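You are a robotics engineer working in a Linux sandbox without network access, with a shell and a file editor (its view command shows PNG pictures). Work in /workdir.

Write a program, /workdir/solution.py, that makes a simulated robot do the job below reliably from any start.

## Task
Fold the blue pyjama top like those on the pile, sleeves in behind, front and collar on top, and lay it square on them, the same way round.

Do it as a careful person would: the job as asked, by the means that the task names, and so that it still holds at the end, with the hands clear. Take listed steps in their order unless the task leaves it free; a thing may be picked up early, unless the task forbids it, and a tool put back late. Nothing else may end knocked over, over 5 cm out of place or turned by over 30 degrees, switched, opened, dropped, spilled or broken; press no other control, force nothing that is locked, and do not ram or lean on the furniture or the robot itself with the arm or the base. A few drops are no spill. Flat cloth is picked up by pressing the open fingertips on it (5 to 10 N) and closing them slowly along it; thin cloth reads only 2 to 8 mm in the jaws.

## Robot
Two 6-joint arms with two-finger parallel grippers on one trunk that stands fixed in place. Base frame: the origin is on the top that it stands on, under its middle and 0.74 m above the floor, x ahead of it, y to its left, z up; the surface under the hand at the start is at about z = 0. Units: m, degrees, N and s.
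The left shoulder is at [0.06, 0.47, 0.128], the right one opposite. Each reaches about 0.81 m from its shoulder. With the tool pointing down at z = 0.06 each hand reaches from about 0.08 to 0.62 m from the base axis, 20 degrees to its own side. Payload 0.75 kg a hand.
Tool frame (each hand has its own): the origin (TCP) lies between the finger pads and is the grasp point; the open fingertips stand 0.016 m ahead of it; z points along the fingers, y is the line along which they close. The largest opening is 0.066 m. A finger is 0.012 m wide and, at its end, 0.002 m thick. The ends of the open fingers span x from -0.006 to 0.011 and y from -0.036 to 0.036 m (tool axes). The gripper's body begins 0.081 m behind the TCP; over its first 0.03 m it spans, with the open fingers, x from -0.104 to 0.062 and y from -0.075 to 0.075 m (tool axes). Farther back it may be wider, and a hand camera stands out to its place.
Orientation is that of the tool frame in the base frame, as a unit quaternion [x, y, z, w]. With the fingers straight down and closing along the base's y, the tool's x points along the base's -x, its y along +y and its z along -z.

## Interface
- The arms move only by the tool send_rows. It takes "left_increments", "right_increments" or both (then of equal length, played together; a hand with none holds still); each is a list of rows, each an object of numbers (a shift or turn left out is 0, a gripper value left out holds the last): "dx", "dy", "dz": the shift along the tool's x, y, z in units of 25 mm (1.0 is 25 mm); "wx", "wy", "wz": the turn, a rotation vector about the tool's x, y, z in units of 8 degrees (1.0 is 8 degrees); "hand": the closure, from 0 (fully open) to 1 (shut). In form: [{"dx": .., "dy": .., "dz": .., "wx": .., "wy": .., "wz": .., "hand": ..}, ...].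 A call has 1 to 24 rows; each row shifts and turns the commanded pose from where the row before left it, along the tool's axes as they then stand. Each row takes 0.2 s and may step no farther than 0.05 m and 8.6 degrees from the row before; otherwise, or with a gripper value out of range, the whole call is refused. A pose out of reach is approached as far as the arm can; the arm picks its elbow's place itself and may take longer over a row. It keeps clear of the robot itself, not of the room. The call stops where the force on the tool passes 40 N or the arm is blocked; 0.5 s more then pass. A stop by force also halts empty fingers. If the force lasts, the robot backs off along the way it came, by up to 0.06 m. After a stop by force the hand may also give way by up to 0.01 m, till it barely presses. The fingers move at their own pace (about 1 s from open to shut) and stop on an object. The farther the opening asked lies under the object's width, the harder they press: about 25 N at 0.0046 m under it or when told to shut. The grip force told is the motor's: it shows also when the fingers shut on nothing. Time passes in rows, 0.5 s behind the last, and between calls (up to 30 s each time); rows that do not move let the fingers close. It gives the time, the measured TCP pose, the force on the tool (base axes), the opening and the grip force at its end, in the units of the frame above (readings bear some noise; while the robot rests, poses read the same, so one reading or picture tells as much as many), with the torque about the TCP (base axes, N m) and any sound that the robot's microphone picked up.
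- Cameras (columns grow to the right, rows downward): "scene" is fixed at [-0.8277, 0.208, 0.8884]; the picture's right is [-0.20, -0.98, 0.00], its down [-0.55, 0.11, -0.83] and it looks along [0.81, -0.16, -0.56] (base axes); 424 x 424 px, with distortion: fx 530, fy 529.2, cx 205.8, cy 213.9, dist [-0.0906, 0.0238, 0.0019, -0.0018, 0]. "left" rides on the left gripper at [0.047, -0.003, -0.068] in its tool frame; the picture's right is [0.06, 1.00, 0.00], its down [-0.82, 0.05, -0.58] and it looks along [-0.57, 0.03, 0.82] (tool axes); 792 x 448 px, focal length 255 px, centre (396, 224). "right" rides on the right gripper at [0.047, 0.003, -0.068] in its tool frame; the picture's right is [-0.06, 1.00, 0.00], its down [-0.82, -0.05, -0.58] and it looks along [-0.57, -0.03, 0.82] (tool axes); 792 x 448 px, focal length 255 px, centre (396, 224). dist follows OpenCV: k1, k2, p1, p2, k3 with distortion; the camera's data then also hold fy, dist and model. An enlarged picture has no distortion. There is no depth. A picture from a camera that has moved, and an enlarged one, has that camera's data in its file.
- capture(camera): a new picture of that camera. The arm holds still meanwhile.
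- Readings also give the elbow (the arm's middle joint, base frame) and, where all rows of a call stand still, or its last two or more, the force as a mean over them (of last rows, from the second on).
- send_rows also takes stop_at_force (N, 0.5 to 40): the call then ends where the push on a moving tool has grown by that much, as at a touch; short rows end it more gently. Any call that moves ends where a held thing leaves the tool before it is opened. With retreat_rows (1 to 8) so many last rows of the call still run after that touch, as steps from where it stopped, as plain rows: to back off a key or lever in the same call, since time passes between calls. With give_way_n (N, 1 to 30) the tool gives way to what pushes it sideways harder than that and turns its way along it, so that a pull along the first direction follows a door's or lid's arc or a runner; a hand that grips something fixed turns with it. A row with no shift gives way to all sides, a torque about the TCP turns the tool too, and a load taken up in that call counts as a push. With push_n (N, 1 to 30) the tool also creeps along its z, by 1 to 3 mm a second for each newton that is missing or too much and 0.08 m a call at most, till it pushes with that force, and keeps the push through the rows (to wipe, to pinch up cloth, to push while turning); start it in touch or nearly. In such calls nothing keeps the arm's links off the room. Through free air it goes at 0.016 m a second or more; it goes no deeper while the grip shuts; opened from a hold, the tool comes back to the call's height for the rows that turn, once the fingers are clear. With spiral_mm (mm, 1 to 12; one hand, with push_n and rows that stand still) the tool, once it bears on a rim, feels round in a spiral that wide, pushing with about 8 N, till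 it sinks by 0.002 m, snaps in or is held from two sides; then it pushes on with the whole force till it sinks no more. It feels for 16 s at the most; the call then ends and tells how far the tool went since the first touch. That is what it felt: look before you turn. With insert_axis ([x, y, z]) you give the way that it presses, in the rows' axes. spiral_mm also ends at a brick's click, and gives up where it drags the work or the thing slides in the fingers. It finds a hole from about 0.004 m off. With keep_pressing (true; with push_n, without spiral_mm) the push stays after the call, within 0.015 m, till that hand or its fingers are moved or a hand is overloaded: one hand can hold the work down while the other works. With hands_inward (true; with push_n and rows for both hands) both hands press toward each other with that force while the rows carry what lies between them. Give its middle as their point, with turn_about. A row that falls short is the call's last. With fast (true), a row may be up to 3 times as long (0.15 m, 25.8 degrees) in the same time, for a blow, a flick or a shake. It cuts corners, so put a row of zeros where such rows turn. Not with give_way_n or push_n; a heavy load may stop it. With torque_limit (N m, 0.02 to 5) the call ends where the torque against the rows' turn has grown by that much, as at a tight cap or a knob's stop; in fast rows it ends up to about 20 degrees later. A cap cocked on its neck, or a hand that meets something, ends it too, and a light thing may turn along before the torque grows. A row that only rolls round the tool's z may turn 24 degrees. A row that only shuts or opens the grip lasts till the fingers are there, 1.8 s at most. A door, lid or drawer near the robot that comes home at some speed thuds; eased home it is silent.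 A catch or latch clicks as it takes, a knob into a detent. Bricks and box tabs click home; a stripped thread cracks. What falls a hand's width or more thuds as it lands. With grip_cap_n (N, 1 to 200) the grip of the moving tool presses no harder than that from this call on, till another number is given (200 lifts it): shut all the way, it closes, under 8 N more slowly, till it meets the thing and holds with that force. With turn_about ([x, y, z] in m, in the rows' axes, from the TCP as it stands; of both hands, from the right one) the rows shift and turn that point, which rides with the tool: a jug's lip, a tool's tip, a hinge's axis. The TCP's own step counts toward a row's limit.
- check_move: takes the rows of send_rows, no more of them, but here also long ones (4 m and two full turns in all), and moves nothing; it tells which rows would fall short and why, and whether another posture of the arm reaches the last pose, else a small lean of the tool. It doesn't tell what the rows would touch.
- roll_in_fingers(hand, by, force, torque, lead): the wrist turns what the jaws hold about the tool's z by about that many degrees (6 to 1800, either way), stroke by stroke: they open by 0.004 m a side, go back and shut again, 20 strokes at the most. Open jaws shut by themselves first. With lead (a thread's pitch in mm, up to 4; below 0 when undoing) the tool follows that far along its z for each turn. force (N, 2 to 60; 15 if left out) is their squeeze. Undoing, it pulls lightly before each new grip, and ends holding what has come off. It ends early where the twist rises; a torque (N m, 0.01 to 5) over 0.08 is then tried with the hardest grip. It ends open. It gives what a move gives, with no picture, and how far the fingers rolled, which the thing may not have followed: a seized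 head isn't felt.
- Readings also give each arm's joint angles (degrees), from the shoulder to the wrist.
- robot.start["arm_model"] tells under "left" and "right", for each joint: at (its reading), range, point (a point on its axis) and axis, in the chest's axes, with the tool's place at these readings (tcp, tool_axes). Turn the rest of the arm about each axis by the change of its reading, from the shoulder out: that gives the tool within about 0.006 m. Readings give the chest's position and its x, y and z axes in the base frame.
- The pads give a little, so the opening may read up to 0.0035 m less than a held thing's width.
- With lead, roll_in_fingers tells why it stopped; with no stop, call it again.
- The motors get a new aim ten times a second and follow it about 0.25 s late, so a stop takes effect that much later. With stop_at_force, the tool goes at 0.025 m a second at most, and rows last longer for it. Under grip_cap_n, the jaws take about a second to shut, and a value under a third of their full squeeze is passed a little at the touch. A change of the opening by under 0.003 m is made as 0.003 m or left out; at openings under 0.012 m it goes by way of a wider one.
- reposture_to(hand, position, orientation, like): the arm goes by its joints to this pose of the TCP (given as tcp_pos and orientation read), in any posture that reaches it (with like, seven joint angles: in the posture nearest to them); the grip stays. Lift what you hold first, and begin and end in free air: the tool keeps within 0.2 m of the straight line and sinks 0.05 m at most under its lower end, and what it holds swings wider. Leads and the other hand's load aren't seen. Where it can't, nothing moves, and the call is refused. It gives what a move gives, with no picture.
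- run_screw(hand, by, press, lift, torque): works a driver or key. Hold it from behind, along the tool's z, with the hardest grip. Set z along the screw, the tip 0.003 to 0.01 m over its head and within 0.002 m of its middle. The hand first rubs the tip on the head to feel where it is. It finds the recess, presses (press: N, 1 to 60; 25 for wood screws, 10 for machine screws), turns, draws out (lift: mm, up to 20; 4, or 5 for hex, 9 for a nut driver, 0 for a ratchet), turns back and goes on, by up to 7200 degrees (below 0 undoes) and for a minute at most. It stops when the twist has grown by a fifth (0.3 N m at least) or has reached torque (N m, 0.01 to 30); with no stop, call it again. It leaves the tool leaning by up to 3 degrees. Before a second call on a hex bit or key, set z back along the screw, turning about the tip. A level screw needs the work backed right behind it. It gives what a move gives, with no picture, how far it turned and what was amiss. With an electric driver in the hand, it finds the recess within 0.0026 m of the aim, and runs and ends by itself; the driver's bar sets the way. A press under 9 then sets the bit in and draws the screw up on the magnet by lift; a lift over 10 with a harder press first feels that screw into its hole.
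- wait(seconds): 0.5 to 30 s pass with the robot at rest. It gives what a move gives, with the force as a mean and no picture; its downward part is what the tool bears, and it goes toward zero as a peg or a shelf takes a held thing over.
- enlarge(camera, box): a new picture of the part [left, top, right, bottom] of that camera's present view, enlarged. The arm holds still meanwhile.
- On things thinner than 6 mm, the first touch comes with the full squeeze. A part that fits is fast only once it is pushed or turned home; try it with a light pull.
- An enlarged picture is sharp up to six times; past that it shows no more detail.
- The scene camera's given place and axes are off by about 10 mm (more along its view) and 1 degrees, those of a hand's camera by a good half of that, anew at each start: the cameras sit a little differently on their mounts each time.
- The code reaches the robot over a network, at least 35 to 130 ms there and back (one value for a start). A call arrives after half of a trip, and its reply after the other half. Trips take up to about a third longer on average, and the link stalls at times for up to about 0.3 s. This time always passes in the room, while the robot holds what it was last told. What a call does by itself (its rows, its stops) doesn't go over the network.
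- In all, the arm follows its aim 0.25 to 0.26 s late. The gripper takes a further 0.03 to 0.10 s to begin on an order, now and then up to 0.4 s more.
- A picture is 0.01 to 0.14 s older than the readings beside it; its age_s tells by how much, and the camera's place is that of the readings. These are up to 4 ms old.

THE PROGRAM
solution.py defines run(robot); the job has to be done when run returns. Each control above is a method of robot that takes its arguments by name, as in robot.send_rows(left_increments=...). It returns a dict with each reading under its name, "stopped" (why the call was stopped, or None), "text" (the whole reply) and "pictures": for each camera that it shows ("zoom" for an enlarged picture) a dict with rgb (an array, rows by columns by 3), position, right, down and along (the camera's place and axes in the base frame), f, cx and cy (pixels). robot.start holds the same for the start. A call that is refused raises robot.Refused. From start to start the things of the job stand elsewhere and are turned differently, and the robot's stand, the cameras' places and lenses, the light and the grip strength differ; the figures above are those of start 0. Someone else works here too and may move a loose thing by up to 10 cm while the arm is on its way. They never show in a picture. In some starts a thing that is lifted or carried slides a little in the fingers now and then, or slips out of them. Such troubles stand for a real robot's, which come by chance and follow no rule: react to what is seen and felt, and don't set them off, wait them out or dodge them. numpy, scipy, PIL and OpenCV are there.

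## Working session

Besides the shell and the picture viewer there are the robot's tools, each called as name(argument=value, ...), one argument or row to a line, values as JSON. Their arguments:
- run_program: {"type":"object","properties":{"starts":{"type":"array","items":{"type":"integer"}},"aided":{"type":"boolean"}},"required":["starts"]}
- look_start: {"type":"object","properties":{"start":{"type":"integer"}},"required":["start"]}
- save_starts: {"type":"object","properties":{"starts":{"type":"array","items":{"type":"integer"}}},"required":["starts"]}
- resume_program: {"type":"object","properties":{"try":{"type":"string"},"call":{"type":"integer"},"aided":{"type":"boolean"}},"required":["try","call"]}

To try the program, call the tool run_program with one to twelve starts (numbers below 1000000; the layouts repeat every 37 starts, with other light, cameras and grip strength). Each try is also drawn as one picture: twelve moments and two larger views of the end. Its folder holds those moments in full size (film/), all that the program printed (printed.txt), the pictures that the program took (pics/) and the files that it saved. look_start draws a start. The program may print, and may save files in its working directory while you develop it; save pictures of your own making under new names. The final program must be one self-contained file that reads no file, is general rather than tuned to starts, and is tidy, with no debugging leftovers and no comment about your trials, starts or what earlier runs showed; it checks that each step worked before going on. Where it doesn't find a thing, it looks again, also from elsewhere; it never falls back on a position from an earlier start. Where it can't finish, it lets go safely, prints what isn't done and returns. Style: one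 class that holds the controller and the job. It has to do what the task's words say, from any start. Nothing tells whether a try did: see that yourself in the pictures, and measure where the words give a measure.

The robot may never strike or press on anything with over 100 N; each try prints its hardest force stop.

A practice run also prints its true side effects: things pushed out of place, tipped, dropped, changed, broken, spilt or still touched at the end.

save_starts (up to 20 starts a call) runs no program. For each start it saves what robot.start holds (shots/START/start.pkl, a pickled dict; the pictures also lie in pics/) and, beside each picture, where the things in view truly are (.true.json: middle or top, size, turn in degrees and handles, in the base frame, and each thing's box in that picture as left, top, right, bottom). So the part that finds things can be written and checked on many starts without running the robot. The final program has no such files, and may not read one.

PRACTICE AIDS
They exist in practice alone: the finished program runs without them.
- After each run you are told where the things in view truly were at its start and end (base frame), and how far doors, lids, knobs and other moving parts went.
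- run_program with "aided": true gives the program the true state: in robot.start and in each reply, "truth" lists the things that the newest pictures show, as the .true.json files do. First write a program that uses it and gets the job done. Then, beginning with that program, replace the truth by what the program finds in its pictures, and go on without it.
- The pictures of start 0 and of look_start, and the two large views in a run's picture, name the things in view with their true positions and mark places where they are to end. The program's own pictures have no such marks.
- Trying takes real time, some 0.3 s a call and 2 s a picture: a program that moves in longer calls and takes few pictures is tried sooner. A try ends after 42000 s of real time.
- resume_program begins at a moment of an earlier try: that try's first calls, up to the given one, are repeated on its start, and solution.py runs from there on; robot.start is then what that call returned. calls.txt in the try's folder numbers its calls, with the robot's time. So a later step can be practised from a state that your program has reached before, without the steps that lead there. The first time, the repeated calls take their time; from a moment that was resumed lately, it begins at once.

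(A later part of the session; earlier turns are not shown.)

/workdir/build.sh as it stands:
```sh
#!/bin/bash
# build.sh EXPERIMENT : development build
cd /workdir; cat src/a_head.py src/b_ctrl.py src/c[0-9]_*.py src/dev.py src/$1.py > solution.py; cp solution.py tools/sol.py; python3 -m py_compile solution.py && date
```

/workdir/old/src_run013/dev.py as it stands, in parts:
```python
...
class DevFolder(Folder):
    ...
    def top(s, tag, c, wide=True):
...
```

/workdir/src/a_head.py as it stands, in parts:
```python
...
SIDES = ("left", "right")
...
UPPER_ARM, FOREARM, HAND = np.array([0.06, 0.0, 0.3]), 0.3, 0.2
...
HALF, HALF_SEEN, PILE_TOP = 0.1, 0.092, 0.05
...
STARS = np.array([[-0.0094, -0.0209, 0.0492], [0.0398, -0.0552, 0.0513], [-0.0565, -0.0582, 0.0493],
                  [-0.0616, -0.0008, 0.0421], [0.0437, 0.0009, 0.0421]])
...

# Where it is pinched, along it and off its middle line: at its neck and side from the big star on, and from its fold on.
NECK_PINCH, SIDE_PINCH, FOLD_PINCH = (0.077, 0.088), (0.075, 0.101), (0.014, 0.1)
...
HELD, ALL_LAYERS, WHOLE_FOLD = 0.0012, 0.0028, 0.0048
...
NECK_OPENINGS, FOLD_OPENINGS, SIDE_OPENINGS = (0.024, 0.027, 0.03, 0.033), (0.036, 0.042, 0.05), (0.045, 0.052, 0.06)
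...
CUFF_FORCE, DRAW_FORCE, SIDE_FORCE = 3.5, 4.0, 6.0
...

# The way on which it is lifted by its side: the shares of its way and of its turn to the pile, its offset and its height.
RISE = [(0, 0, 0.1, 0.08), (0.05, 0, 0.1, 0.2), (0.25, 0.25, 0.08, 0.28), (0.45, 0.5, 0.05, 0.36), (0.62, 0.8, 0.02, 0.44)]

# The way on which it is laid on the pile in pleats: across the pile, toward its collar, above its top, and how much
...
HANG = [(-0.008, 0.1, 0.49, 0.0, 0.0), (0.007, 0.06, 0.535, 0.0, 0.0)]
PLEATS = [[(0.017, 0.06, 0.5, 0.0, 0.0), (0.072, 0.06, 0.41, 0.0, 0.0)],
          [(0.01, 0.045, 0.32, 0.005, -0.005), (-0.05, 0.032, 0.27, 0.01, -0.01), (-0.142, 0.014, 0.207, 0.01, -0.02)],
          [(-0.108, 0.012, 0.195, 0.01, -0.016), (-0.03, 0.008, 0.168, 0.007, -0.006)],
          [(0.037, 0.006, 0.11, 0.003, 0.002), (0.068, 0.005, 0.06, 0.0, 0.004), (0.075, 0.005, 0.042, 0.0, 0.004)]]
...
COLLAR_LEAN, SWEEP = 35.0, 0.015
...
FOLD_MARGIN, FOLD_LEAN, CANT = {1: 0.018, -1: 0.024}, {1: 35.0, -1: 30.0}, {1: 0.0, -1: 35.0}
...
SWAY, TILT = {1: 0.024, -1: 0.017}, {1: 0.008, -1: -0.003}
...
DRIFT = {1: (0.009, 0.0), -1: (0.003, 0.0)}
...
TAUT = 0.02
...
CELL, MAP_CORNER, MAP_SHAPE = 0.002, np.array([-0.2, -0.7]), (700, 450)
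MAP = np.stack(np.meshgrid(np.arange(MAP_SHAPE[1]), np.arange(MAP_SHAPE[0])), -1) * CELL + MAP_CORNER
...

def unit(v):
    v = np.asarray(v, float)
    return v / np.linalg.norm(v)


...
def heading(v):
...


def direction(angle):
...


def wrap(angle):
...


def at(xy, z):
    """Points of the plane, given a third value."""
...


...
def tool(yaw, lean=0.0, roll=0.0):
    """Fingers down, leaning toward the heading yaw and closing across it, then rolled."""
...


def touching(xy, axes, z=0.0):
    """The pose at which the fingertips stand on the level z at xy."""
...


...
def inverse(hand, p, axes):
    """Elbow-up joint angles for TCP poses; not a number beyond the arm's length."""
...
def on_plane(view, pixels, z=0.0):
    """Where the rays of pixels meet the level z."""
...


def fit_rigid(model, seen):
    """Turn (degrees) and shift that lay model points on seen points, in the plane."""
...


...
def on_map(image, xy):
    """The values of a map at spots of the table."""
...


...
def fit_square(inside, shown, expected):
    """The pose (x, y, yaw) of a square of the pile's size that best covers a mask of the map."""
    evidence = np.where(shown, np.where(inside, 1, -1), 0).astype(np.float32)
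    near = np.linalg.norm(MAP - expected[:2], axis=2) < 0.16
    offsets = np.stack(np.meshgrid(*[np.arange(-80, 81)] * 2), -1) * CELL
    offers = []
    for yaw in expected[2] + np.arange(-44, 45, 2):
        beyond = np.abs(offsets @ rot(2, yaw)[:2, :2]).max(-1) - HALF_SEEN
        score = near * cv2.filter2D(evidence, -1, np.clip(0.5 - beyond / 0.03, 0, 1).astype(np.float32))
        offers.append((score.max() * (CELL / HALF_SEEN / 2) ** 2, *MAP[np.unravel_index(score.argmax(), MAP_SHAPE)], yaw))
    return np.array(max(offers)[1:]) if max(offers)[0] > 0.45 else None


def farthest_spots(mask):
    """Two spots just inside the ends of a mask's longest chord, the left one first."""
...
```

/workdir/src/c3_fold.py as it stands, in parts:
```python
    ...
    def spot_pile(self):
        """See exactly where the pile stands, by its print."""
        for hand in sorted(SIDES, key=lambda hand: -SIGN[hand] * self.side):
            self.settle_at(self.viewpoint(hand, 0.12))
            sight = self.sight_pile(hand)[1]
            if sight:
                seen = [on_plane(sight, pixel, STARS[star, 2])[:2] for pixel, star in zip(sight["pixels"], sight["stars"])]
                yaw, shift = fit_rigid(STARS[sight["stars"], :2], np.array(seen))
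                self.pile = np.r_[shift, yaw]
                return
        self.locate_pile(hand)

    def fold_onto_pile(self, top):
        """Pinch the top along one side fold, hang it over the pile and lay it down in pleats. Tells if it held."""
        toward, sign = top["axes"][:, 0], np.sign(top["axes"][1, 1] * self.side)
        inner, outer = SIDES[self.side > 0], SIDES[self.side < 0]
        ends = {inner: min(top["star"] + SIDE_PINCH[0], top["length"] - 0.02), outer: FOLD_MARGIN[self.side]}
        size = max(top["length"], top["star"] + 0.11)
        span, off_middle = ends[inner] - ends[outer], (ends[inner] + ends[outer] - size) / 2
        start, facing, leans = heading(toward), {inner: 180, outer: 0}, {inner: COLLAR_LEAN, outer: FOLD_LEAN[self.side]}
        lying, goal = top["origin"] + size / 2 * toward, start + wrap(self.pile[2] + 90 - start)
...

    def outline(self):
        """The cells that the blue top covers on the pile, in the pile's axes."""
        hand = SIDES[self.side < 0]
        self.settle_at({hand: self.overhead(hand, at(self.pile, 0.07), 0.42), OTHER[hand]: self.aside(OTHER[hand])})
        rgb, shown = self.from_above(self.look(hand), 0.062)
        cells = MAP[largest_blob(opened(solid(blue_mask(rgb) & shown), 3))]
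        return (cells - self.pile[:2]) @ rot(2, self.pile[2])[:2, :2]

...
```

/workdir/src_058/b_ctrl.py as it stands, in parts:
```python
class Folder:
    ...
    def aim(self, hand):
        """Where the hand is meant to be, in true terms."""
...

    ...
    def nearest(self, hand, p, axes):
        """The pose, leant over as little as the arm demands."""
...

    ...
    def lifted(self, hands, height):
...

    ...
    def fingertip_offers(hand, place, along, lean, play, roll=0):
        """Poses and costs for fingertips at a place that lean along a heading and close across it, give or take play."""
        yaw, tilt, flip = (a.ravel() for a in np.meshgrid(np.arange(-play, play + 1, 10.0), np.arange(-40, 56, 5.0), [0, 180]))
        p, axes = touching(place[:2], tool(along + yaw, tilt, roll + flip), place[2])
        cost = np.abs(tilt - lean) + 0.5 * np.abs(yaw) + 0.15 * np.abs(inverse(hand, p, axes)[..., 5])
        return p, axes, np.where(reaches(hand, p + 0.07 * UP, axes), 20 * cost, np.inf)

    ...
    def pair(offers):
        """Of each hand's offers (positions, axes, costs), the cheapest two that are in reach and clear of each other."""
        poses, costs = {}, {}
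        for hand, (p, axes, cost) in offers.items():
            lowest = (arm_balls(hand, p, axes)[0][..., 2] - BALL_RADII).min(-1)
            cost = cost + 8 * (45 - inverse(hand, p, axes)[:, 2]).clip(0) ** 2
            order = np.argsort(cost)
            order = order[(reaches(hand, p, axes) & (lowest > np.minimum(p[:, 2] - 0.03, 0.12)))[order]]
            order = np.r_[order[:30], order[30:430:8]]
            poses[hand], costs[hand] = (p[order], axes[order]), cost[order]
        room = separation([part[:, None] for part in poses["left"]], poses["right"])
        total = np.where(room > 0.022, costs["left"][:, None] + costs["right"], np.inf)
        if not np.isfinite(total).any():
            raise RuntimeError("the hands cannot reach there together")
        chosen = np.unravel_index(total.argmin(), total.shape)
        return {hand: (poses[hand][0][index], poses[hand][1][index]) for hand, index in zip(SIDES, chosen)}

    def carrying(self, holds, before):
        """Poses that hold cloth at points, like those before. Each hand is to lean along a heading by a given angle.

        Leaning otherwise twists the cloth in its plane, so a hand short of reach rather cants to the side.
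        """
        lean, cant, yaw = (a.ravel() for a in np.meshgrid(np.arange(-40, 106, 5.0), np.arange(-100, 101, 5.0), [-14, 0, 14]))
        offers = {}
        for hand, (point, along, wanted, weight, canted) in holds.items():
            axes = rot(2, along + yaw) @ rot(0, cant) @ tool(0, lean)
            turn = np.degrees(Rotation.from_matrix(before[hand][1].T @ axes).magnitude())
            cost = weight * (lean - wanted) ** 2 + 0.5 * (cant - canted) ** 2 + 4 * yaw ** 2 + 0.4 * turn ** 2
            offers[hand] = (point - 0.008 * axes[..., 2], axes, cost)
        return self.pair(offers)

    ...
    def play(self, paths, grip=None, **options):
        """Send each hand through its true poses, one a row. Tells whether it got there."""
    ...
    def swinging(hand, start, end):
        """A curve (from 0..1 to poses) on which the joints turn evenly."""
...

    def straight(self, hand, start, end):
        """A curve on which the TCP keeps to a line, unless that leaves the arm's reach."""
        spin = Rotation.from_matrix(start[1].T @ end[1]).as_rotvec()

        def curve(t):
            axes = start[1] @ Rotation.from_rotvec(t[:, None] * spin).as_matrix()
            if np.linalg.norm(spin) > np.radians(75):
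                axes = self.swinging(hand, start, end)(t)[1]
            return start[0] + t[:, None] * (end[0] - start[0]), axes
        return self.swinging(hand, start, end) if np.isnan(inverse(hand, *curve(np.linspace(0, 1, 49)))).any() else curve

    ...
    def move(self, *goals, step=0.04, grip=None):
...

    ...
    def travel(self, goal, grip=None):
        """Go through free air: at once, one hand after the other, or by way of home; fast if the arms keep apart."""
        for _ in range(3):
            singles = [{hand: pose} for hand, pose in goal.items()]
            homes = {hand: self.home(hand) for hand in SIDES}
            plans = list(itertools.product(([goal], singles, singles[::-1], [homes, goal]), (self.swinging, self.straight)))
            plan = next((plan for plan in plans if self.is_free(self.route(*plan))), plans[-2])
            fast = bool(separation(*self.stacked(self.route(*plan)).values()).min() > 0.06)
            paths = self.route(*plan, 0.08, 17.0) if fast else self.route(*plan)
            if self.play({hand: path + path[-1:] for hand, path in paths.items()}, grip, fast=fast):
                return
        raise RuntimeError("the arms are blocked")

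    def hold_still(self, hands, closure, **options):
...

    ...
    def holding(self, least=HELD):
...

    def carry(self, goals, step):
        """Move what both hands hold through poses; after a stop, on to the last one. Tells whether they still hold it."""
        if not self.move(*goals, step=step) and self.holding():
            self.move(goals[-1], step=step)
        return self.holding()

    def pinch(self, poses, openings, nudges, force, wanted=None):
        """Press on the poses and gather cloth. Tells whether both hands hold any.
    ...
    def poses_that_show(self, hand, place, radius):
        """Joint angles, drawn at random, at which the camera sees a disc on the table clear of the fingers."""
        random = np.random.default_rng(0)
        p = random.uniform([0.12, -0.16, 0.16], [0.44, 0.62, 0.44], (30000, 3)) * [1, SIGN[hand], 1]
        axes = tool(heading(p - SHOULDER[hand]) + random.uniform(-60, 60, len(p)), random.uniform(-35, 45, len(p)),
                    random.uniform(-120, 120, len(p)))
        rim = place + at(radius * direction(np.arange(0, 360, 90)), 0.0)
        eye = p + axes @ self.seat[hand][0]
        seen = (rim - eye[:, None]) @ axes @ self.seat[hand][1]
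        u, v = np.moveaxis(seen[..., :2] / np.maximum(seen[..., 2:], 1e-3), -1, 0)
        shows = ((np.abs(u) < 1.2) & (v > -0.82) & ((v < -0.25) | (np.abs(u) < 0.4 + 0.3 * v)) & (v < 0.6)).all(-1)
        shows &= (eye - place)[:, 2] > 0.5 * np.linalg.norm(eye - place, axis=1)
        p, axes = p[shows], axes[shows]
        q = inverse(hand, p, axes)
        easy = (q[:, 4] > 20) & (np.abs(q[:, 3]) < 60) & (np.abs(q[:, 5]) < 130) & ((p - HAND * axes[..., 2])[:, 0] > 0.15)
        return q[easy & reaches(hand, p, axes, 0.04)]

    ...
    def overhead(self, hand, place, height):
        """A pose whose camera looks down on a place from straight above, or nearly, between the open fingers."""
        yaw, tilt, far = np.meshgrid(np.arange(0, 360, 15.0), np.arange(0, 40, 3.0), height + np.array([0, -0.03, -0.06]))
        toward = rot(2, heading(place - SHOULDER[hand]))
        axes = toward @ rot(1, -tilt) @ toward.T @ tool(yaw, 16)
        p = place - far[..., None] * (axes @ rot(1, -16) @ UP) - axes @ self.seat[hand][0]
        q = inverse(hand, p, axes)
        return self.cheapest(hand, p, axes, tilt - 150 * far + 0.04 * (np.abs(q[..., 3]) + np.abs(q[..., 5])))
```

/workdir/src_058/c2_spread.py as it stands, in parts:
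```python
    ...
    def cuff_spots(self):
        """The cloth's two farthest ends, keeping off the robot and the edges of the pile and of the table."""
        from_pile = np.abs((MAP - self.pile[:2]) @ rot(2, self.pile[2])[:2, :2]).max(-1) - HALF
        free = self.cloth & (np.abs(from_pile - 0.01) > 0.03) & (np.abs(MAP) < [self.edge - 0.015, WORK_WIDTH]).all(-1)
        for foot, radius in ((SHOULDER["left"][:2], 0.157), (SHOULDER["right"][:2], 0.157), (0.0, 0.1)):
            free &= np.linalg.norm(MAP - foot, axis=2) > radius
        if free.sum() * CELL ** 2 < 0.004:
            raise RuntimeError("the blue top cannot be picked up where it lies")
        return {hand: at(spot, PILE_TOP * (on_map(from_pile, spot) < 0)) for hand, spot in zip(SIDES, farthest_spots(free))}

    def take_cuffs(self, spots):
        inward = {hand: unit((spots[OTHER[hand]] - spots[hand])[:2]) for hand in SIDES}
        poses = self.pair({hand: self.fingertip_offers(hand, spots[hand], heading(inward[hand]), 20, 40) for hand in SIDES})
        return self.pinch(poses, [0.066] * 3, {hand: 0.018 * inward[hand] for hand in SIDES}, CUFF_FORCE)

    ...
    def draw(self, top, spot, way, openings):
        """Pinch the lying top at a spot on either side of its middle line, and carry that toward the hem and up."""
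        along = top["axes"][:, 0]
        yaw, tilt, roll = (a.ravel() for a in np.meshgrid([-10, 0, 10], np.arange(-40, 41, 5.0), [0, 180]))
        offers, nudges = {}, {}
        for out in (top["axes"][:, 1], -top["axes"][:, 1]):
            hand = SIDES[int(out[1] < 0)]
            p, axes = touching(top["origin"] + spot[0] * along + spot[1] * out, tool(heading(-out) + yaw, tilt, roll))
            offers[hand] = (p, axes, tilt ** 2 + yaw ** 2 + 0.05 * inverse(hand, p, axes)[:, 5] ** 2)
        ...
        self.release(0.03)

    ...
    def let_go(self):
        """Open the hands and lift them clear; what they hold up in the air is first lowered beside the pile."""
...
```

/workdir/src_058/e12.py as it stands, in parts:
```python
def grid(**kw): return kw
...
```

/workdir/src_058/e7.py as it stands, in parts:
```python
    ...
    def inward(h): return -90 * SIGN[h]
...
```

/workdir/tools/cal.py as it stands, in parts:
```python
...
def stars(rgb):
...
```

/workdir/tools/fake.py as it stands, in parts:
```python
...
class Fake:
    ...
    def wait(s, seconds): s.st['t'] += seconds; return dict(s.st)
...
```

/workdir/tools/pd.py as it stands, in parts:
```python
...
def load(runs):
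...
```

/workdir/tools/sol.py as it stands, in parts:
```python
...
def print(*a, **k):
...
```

```bash
cd /workdir; cat tools/fake.py | head -60; ./build.sh e26; cat > /tmp/rec.py <<'E'
import sys,pickle,runpy; sys.path.insert(0,'/workdir/tools')
import fake
R=[]; o=fake.Fake.send_rows
def rec(s,**k): R.append(k); return o(s,**k)
fake.Fake.send_rows=rec; out=sys.argv[1]; sys.argv=['t12','0','1','5','35']; runpy.run_path('/workdir/tools/t12.py',run_name='__main__'); pickle.dump(R,open(out,'wb'))
E
python3 /tmp/rec.py /tmp/old.pkl
python3 - <<'E'
def sub(p,*pairs):
    s=open(p).read()
    for a,b in pairs:
        assert s.count(a)==1,(p,a,s.count(a)); s=s.replace(a,b)
    open(p,'w').write(s)
sub('/workdir/src/a_head.py',
('# Where it is pinched, along it and off its middle line: at its neck and side from the big star on, and from its fold on.','# Where it is pinched, along it and off its middle line: from the big star on at neck and side, and from its fold on.'),
('# The way on which it is lifted by its side: the shares of its way and of its turn to the pile, its offset and its height.','# The way on which it is lifted by its side: the shares of its way and of its turn to the pile, its offset and height.'),
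('(0.45, 0.5, 0.05, 0.36), (0.62','(0.45, 0.5, 0.05, 0.36),\n        (0.62'),
('''        offers.append((score.max() * (CELL / HALF_SEEN / 2) ** 2, *MAP[np.unravel_index(score.argmax(), MAP_SHAPE)], yaw))''',
'''        best = np.unravel_index(score.argmax(), MAP_SHAPE)
        offers.append((score[best] * (CELL / HALF_SEEN / 2) ** 2, *MAP[best], yaw))'''),
('''def unit(v):''','''def every(*values):
    """All combinations of the given values, as a flat array for each."""
    return [grid.ravel() for grid in np.meshgrid(*values)]


def unit(v):'''))
sub('/workdir/src/b_ctrl.py',
('"""Poses and costs for fingertips at a place that lean along a heading and close across it, give or take play."""','"""Poses and costs for fingertips at a place that lean along a heading and close across it, within play."""'),
('(a.ravel() for a in np.meshgrid(np.arange(-play, play + 1, 10.0), np.arange(-40, 56, 5.0), [0, 180]))','every(np.arange(-play, play + 1, 10.0), np.arange(-40, 56, 5.0), [0, 180])'),
('the cheapest two that are in reach and clear of each other."""','the cheapest two in reach and clear of each other."""'),
('(a.ravel() for a in np.meshgrid(np.arange(-40, 106, 5.0), np.arange(-100, 101, 5.0), [-14, 0, 14]))','every(np.arange(-40, 106, 5.0), np.arange(-100, 101, 5.0), [-14, 0, 14])'),
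('''        return self.swinging(hand, start, end) if np.isnan(inverse(hand, *curve(np.linspace(0, 1, 49)))).any() else curve''','''
        beyond = np.isnan(inverse(hand, *curve(np.linspace(0, 1, 49)))).any()
        return self.swinging(hand, start, end) if beyond else curve'''),
('''            plans = list(itertools.product(([goal], singles, singles[::-1], [homes, goal]), (self.swinging, self.straight)))''','''            orders = [goal], singles, singles[::-1], [homes, goal]
            plans = list(itertools.product(orders, (self.swinging, self.straight)))'''),
('on to the last one. Tells whether they still hold it."""','on to the last one. Tells if they still hold it."""'),
('''(np.abs(q[:, 5]) < 130) & ((p - HAND * axes[..., 2])[:, 0] > 0.15)''','''(np.abs(q[:, 5]) < 130)
        easy &= (p - HAND * axes[..., 2])[:, 0] > 0.15'''),
('height + np.array([0, -0.03, -0.06]))','height - 0.03 * np.arange(3))'))
sub('/workdir/src/c2_spread.py',
('''        return {hand: at(spot, PILE_TOP * (on_map(from_pile, spot) < 0)) for hand, spot in zip(SIDES, farthest_spots(free))}''','''        return {hand: at(spot, PILE_TOP * (on_map(from_pile, spot) < 0))
                for hand, spot in zip(SIDES, farthest_spots(free))}'''),
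('''        poses = self.pair({hand: self.fingertip_offers(hand, spots[hand], heading(inward[hand]), 20, 40) for hand in SIDES})
        return self.pinch(poses, ''','''        offers = {hand: self.fingertip_offers(hand, spots[hand], heading(inward[hand]), 20, 40) for hand in SIDES}
        return self.pinch(self.pair(offers), '''),
('(a.ravel() for a in np.meshgrid([-10, 0, 10], np.arange(-40, 41, 5.0), [0, 180]))','every([-10, 0, 10], np.arange(-40, 41, 5.0), [0, 180])'))
p='/workdir/src/c3_fold.py'; s=open(p).read()
a=s.index('    def fold_onto_pile'); b=s.index('    def outline')
s=s[:a]+'''    def side_grips(self, top, ends, sign):
        """Poses that pinch the top's side at these distances from its fold, the hands leaning toward each other."""
        yaw, lean = every(np.arange(-30, 31, 5.0), np.arange(-45, 46, 2.5))
        start, offers = heading(top["axes"][:, 0]), {}
        for (hand, end), facing, wanted in zip(ends.items(), (180, 0), (COLLAR_LEAN, FOLD_LEAN[self.side])):
            spot = top["origin"] + top["axes"] @ [end, sign * SIDE_PINCH[1]]
            cost = 0.3 * (lean - wanted) ** 2 + 4 * yaw ** 2
            offers[hand] = (*touching(spot, tool(start + facing + yaw, lean)), cost)
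        return self.pair(offers)

    def way_onto_pile(self, top, ends, sign, grips):
        """Stages of poses: the pinched top is lifted, turned like the pile, hung over it and lowered to and fro."""
        (inner, collar_end), (outer, fold_end) = ends.items()
        size, start = max(top["length"], top["star"] + 0.11), heading(top["axes"][:, 0])
        span, off_middle = collar_end - fold_end, (collar_end + fold_end - size) / 2
        lying, goal = top["origin"] + size / 2 * top["axes"][:, 0], start + wrap(self.pile[2] + 90 - start)
        leans = {hand: np.degrees(np.arcsin(grips[hand][1][:2, 2] @ direction(start))) for hand in SIDES}
        stages = [[(lying + moved * (self.pile[:2] - lying), start + turned * (goal - start), across, 0, z, 0, 0)
                   for moved, turned, across, z in RISE]]
        stages += [[(self.pile[:2] - DRIFT[self.side], goal, across, on, PILE_TOP + z, tilt, skew)
                    for across, on, z, tilt, skew in stage] for stage in [HANG] + PLEATS]
        last = grips
        for stage in stages:
            for index, (middle, angle, across, on, z, tilt, skew) in enumerate(stage):
                ahead, out = direction(angle), sign * direction(angle + 90)
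                hanging = np.clip((z - PILE_TOP - 0.04) / 0.16, 0, 1)
                on, tilt = on + hanging * SWAY[self.side], tilt + hanging * TILT[self.side]
                centre = at(middle + (on + off_middle) * ahead + across * out, z)
                half = at(np.sqrt((span + TAUT * z) ** 2 - tilt ** 2 - skew ** 2) * ahead - skew * out, -tilt) / 2
                cant = CANT[self.side] * np.clip((z - 0.24) / 0.1, 0, 1)
                last = stage[index] = self.carrying({inner: (centre + half, angle + 180, -leans[inner], 1.0, 0.0),
                                                     outer: (centre - half, angle, leans[outer], 4.0, cant)}, last)
        return stages

    def lay(self, rise, hang, *pleats):
        """Carry the pinched top through its poses, letting it hang still before it is lowered. Tells if it held."""
        if not (self.carry(rise, 0.04) and self.carry(hang, 0.02)):
            return False
        self.state = self.robot.wait(seconds=1.0)
        return all(self.carry(pleat, 0.022) for pleat in pleats)

    def slip_out(self, outward):
        """Open the hands on the folded top, sweep its edge outward and draw the fingers out of it."""
        self.hold_still(SIDES, [0.6, 0.6])
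        swept = {hand: (self.aim(hand)[0] + at(SWEEP * outward, 0.0), self.aim(hand)[1]) for hand in SIDES}
        self.move(*[{hand: self.nearest(hand, p - back * axes[:, 2], axes) for hand, (p, axes) in swept.items()}
                    for back in (0.0, 0.04)], step=0.02)
        self.move(self.lifted(SIDES, 0.08))

    def fold_onto_pile(self, top):
        """Pinch the top along one side, hang it over the pile and lay it down on its sleeves. Tells if it held."""
        (inner, outer), sign = SIDES[::-self.side], np.sign(top["axes"][1, 1] * self.side)
        ends = {inner: min(top["star"] + SIDE_PINCH[0], top["length"] - 0.02), outer: FOLD_MARGIN[self.side]}
        grips = self.side_grips(top, ends, sign)
        stages = self.way_onto_pile(top, ends, sign, grips)
        nudges = {inner: top["axes"] @ [0.0, -0.004 * sign], outer: top["axes"] @ [0.004, -0.004 * sign]}
        self.pinch(grips, SIDE_OPENINGS, nudges, SIDE_FORCE, {inner: ALL_LAYERS, outer: WHOLE_FOLD})
        if not (self.holding(ALL_LAYERS) and self.lay(*stages)):
            self.let_go()
            return False
        self.slip_out(-sign * direction(self.pile[2]))
        return True

'''+s[b:]
a='''                seen = [on_plane(sight, pixel, STARS[star, 2])[:2] for pixel, star in zip(sight["pixels"], sight["stars"])]
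                yaw, shift = fit_rigid(STARS[sight["stars"], :2], np.array(seen))
'''
assert a in s
s=s.replace(a,'''                stars = STARS[sight["stars"]]
                seen = [on_plane(sight, pixel, z)[:2] for pixel, z in zip(sight["pixels"], stars[:, 2])]
                yaw, shift = fit_rigid(stars[:, :2], np.array(seen))
''')
open(p,'w').write(s)
E
./build.sh e26; python3 /tmp/rec.py /tmp/new.pkl; python3 - <<'E'
import pickle,numpy as np
a,b=[pickle.load(open(f'/tmp/{n}.pkl','rb')) for n in ('old','new')]; print(len(a),len(b)); m=0
for x,y in zip(a,b):
    assert x.keys()==y.keys()
    for k in x:
        if 'incr' in k:
            assert len(x[k])==len(y[k]); m=max(m,max(abs(r[j]-q[j]) for r,q in zip(x[k],y[k]) for j in r))
        else: assert x[k]==y[k]
print('max diff',m)
E
awk 'length>120 {print FILENAME":"FNR": "length": "$0}' src/a_head.py src/b_ctrl.py src/c[0-9]_*.py
```

```text
"""Kinematics-only stand-in, to catch reach errors and typos before a real try."""
import sys, pickle, json, glob, os, importlib, numpy as np
sys.path.insert(0, '/workdir/tools')
import sol
from scipy.spatial.transform import Rotation
class Fake:
    class Refused(Exception): pass
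    def __init__(s, k):
        s.start = pickle.load(open(f'/workdir/shots/{k}/start.pkl', 'rb')); T = {}
        for f in glob.glob(f'/workdir/shots/{k}/pics/*.true.json'):
            for t in json.load(open(f))['things']: T[t['name']] = t
        s.start['truth'] = list(T.values()); s.st = dict(s.start); s.st['text'] = ''; s.st['stopped'] = None; s.st['t'] = 0
        s.p = {h: (np.array(s.st[h + '_tcp_pos']), Rotation.from_quat(s.st[h + '_orientation']).as_matrix()) for h in sol.SIDES}; s.warn = set()
    def send_rows(s, fast=False, **kw):
        n = max(len(kw.get(h + '_increments', [])) for h in sol.SIDES); assert 0 < n <= 24
        for i in range(n):
            for h in sol.SIDES:
                if h + '_increments' not in kw: continue
                r = kw[h + '_increments'][i]; p, R = s.p[h]
                d = np.array([r['dx'], r['dy'], r['dz']]) * .025; w = np.array([r['wx'], r['wy'], r['wz']]) * 8
                assert np.linalg.norm(d) <= .05 * (3 if fast else 1) and np.linalg.norm(w) <= 8.6 * (3 if fast else 1), (h, d, w)
                s.p[h] = (p + R @ d, R @ Rotation.from_rotvec(w, degrees=True).as_matrix())
                q = sol.inverse(h, *s.p[h])
                if np.isnan(q).any() or (q < sol.JOINT_MIN - 8).any() or (q > sol.JOINT_MAX + 5).any(): s.warn.add(f'{h} limit t={s.st["t"]:.0f} {s.p[h][0].round(2)} {None if q is None else q.round()}')
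                if 'hand' in r: s.st[h + '_finger_gap'] = max(0.004, .066 * (1 - r['hand']))
        s.st['t'] += .2 * n + .6
        for h in sol.SIDES:
            s.st[h + '_tcp_pos'] = s.p[h][0]; s.st[h + '_orientation'] = Rotation.from_matrix(s.p[h][1]).as_quat()
        return dict(s.st)
    def wait(s, seconds): s.st['t'] += seconds; return dict(s.st)
    def capture(s, camera): return dict(s.st, pictures=s.start['pictures'])
    def enlarge(s, camera, box): return dict(s.st, pictures=dict(zoom=s.start['pictures'][camera]))
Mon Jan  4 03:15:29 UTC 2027
0 -1 ok [ 0.273 -0.187 -7.117] t 259 cpu 5 [] []
1 1 ok [  0.27    0.201 180.992] t 266 cpu 5 [] []
5 1 ok [  0.243   0.217 176.064] t 264 cpu 5 ['   !! #82 separation 0.007 clearance 0.127', '   !! #83 separation 0.007 clearance 0.127'] []
35 -1 ok [ 0.261 -0.215  5.007] t 263 cpu 4 [] []
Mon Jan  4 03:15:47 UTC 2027
0 -1 ok [ 0.273 -0.187 -7.117] t 259 cpu 4 [] []
1 1 ok [  0.27    0.201 180.992] t 266 cpu 4 [] []
5 1 ok [  0.243   0.217 176.064] t 264 cpu 4 ['   !! #82 separation 0.007 clearance 0.127', '   !! #83 separation 0.007 clearance 0.127'] []
35 -1 ok [ 0.261 -0.215  5.007] t 263 cpu 4 [] []
701 701Traceback (most recent call last):
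  File "<stdin>", line 7, in <module>
AssertionError
```

```bash
cd /workdir; python3 - <<'E'
import pickle,numpy as np
a,b=[pickle.load(open(f'/tmp/{n}.pkl','rb')) for n in ('old','new')]
for n,(x,y) in enumerate(zip(a,b)):
    for k in x:
        if 'incr' in k:
            m=max(abs(r[j]-q[j]) for r,q in zip(x[k],y[k]) for j in r)
            if m>1e-6 or len(x[k])!=len(y[k]): print(n,k,len(x[k]),len(y[k]),round(m,3))
E
V=1 python3 tools/t12.py 0 1 5 | grep -v "send_rows\|wait" | grep -B22 -A3 "#82 separation" | cut -c1-220 | head -40
```

```text
458 left_increments 2 3 0.411
459 left_increments 6 6 0.044
491 left_increments 2 3 0.407
492 left_increments 7 7 0.071
502 left_increments 3 2 0.435
503 left_increments 6 6 0.063
524 left_increments 3 2 0.438
      press #68 36 {'left': 4.0, 'right': 4.0}
[pinch True] #68 t=88.19999999999999 wall=1 | l [ 0.281 -0.056  0.018] e[ 0.  4. -2.] F[0.2, 0.2, 0.9] g4.0 | r [ 0.279 -0.263  0.022] e[-4. -3.  2.] F[-0.7, -0.7, 1.0] g4.0
[release] #69 t=92.39999999999999 wall=1 | l [ 0.343 -0.056  0.025] e[2. 2. 1.] F[0.2, 0.2, 0.9] g4.0 | r [ 0.342 -0.265  0.028] e[-1. -1.  4.] F[-0.7, -0.7, 1.0] g4.0
      carry l [ 0.307 -0.06   0.08 ] lean  -5/ -5 cant   5 q [  66.   47.   43.   -2.   83. -114.] r [ 0.16  -0.058  0.08 ] lean  35/ 35 cant   0 q [ 93.  18. 101. -38.  68. 110.]
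      carry l [ 0.293 -0.041  0.203] lean  -5/ -5 cant  15 q [  65.   32.   48.    2.   84. -115.] r [ 0.144 -0.04   0.197] lean  35/ 35 cant   5 q [ 95.  12.  86. -36.  82. 102.]
      carry l [0.256 0.031 0.284] lean  -5/ -5 cant  10 q [ 68.  20.  50.  -5.  99. -92.] r [ 0.116 -0.023  0.276] lean  40/ 35 cant   5 q [ 99.   6.  81. -39.  81.  82.]
      carry l [0.243 0.088 0.364] lean  -5/ -5 cant  15 q [ 69.  12.  46. -11. 109. -72.] r [ 0.132 -0.015  0.356] lean  35/ 35 cant   5 q [ 91.   4.  66. -22.  83.  47.]
      carry l [0.24  0.139 0.444] lean   0/ -5 cant  30 q [ 74.   4.  44. -25. 111. -51.] r [ 0.184 -0.004  0.436] lean  40/ 35 cant   5 q [75.  9. 44. -0. 87.  8.]
      carry l [0.24  0.179 0.544] lean   5/ -5 cant  60 q [ 90.  -1.  44. -62. 105. -43.] r [0.229 0.024 0.536] lean  70/ 35 cant  -5 q [ 63.   8.  42.  22.  63. -23.]
      carry l [0.227 0.221 0.589] lean   0/ -5 cant  70 q [ 97.  -3.  43. -79. 107. -48.] r [0.217 0.065 0.581] lean  85/ 35 cant -10 q [ 67.  13.  37.  25.  48. -29.]
      carry l [0.217 0.221 0.554] lean   0/ -5 cant  60 q [ 95.  -4.  44. -70. 113. -45.] r [0.207 0.066 0.546] lean  80/ 35 cant  -5 q [ 69.   9.  47.  23.  47. -24.]
      carry l [0.163 0.224 0.464] lean   5/ -5 cant  40 q [ 98. -14.  65. -46. 116. -24.] r [0.152 0.07  0.456] lean  55/ 35 cant -10 q [ 81.  13.  43.  -2.  68. -11.]
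      carry l [0.228 0.233 0.377] lean  -5/ -5 cant  20 q [ 69. -11.  74. -22. 112. -33.] r [0.212 0.082 0.363] lean  45/ 35 cant  -5 q [ 72.  18.  49.   7.  68. -16.]
      carry l [0.291 0.241 0.329] lean  -5/ -5 cant  10 q [ 52.  -6.  76. -11. 106. -45.] r [0.271 0.092 0.311] lean  40/ 35 cant  -5 q [ 66.  26.  45.   9.  70. -22.]
      carry l [0.389 0.251 0.266] lean  -5/ -5 cant   5 q [ 37.   7.  73.  -7.  99. -58.] r [0.359 0.105 0.248] lean  45/ 35 cant  -5 q [ 57.  33.  48.  20.  58. -35.]
      carry l [0.353 0.257 0.254] lean  -5/ -5 cant  -0 q [ 38.   3.  80.  -4. 100. -56.] r [0.327 0.11  0.236] lean  40/ 35 cant  -5 q [ 61.  33.  48.  14.  61. -29.]
      carry l [0.271 0.271 0.225] lean  -5/ -5 cant  -0 q [ 46. -11. 101.  -4.  93. -48.] r [0.255 0.123 0.211] lean  40/ 35 cant   0 q [ 68.  28.  60.  14.  54. -23.]
      carry l [0.201 0.286 0.163] lean  -5/ -5 cant  -0 q [ 55. -20. 122.  -3.  82. -38.] r [0.193 0.138 0.157] lean  40/ 35 cant   0 q [ 75.  28.  71.  10.  42. -16.]
      carry l [0.17  0.296 0.111] lean  -5/ -5 cant  -0 q [ 61. -22. 134.  -3.  73. -32.] r [0.163 0.149 0.11 ] lean  35/ 35 cant  -0 q [ 79.  34.  69.   6.  43. -10.]
      carry l [0.163 0.299 0.092] lean  -5/ -5 cant  -0 q [ 62. -22. 137.  -3.  69. -31.] r [0.157 0.153 0.092] lean  35/ 35 cant  -0 q [80. 35. 70.  5. 40. -9.]
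      press #76 45 {'left': 4.0, 'right': 4.0}
      press #80 52 {'left': 4.0}
   !! #82 separation 0.007 clearance 0.127
   !! #83 separation 0.007 clearance 0.127
      press #84 60 {'left': 4.0}
[pinch True] #84 t=116.19999999999999 wall=3 | l [ 0.297 -0.065  0.016] e[-1.  3. -2.] F[0.2, 0.2, 0.9] g4.0 | r [ 0.153 -0.059  0.022] e[-2. -3.  2.] F[-0.7, -0.7, 1.0] g4.0
--
[tucked] #123 t=169.20000000000005 wall=4 | l [0.083 0.29  0.154] e[-1. -2.  4.] F[0.2, 0.2, 0.9] g4.0 | r [ 0.325 -0.521  0.364] e[-3. -1.  3.] F[-0.7, -0.7, 1.0] g66.0
TUCK [0.    0.07  0.125 0.1   0.058]
      tips [(-74, 87, 32), (-69, 55, 39), (-73, 56, 67), (-67, 47, 57), (-64, 39, 58), (-63, 31, 58), (-61, 23, 58), (-82, 88, 58)] lean 50.0
[tucked] #135 t=182.7000000000001 wall=4 | l [0.073 0.154 0.154] e[-1. -2.  4.] F[0.2, 0.2, 0.9] g4.0 | r [ 0.329 -0.52   0.363] e[-1. -0.  3.] F[-0.7, -0.7, 1.0] g66.0
TUCK [ 1.    -0.07   0.125  0.1    0.058]
      tips [(-133, -8, 28), (-104, -4, 40), (-107, -4, 69), (-96, -1, 59), (-87, 1, 57), (-80, 3, 58), (-72, 5, 58), (-139, -9, 56)] lean 35.0
[tucked] #147 t=196.40000000000015 wall=4 | l [0.16  0.059 0.157] e[-1. -1.  3.] F[0.2, 0.2, 0.9] g4.0 | r [ 0.33  -0.52   0.362] e[-0. -0.  2.] F[-0.7, -0.7, 1.0] g66.0
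TUCK [1.    0.07  0.125 0.1   0.058]
      tips [(-101, -143, 27), (-70, -139, 41), (-73, -140, 70), (-62, -137, 59), (-53, -135, 57), (-46, -133, 58), (-38, -131, 58), (-105, -145, 55)] lean 35.0
[tucked] #159 t=210.30000000000018 wall=4 | l [0.297 0.05  0.157] e[-1. -1.  3.] F[0.2, 0.2, 0.9] g4.0 | r [ 0.33  -0.52   0.362] e[-0.  0.  1.] F[-0.7, -0.7, 1.0] g66.0
TUCK [ 2.    -0.07   0.125  0.1    0.058]
      tips [(-2, -202, 27), (-14, -173, 41), (-12, -176, 70), (-15, -165, 59), (-17, -156, 57), (-19, -149, 58), (-21, -141, 58), (-2, -207, 55)] lean 40.0
[tucked] #171 t=224.20000000000022 wall=4 | l [0.402 0.14  0.156] e[2. 1. 3.] F[0.2, 0.2, 0.9] g4.0 | r [ 0.33  -0.52   0.361] e[-0.  0.  1.] F[-0.7, -0.7, 1.0] g66.0
```

```bash
cd /workdir; sed -i 's/outer: top\["axes"\] @ \[0.004, -0.004 \* sign\]/outer: top["axes"] @ [0.002, -0.004 * sign]/' src/c3_fold.py; ./build.sh e26; timeout 500 python3 tools/t12.py 2>&1 | grep -v "ok.*\[\] \[\]" | cut -c1-200; ./final.sh; rm -rf src_059; cp -r src src_059; grep -n "0.002, -0.004" solution.py; tail -5 solution.py
```

```text
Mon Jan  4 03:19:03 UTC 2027
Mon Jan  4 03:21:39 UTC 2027
1346:        nudges = {inner: top["axes"] @ [0.0, -0.004 * sign], outer: top["axes"] @ [0.002, -0.004 * sign]}
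                print(f"{lack}: {trouble}.")


def run(robot):
    Folder(robot).work()
```

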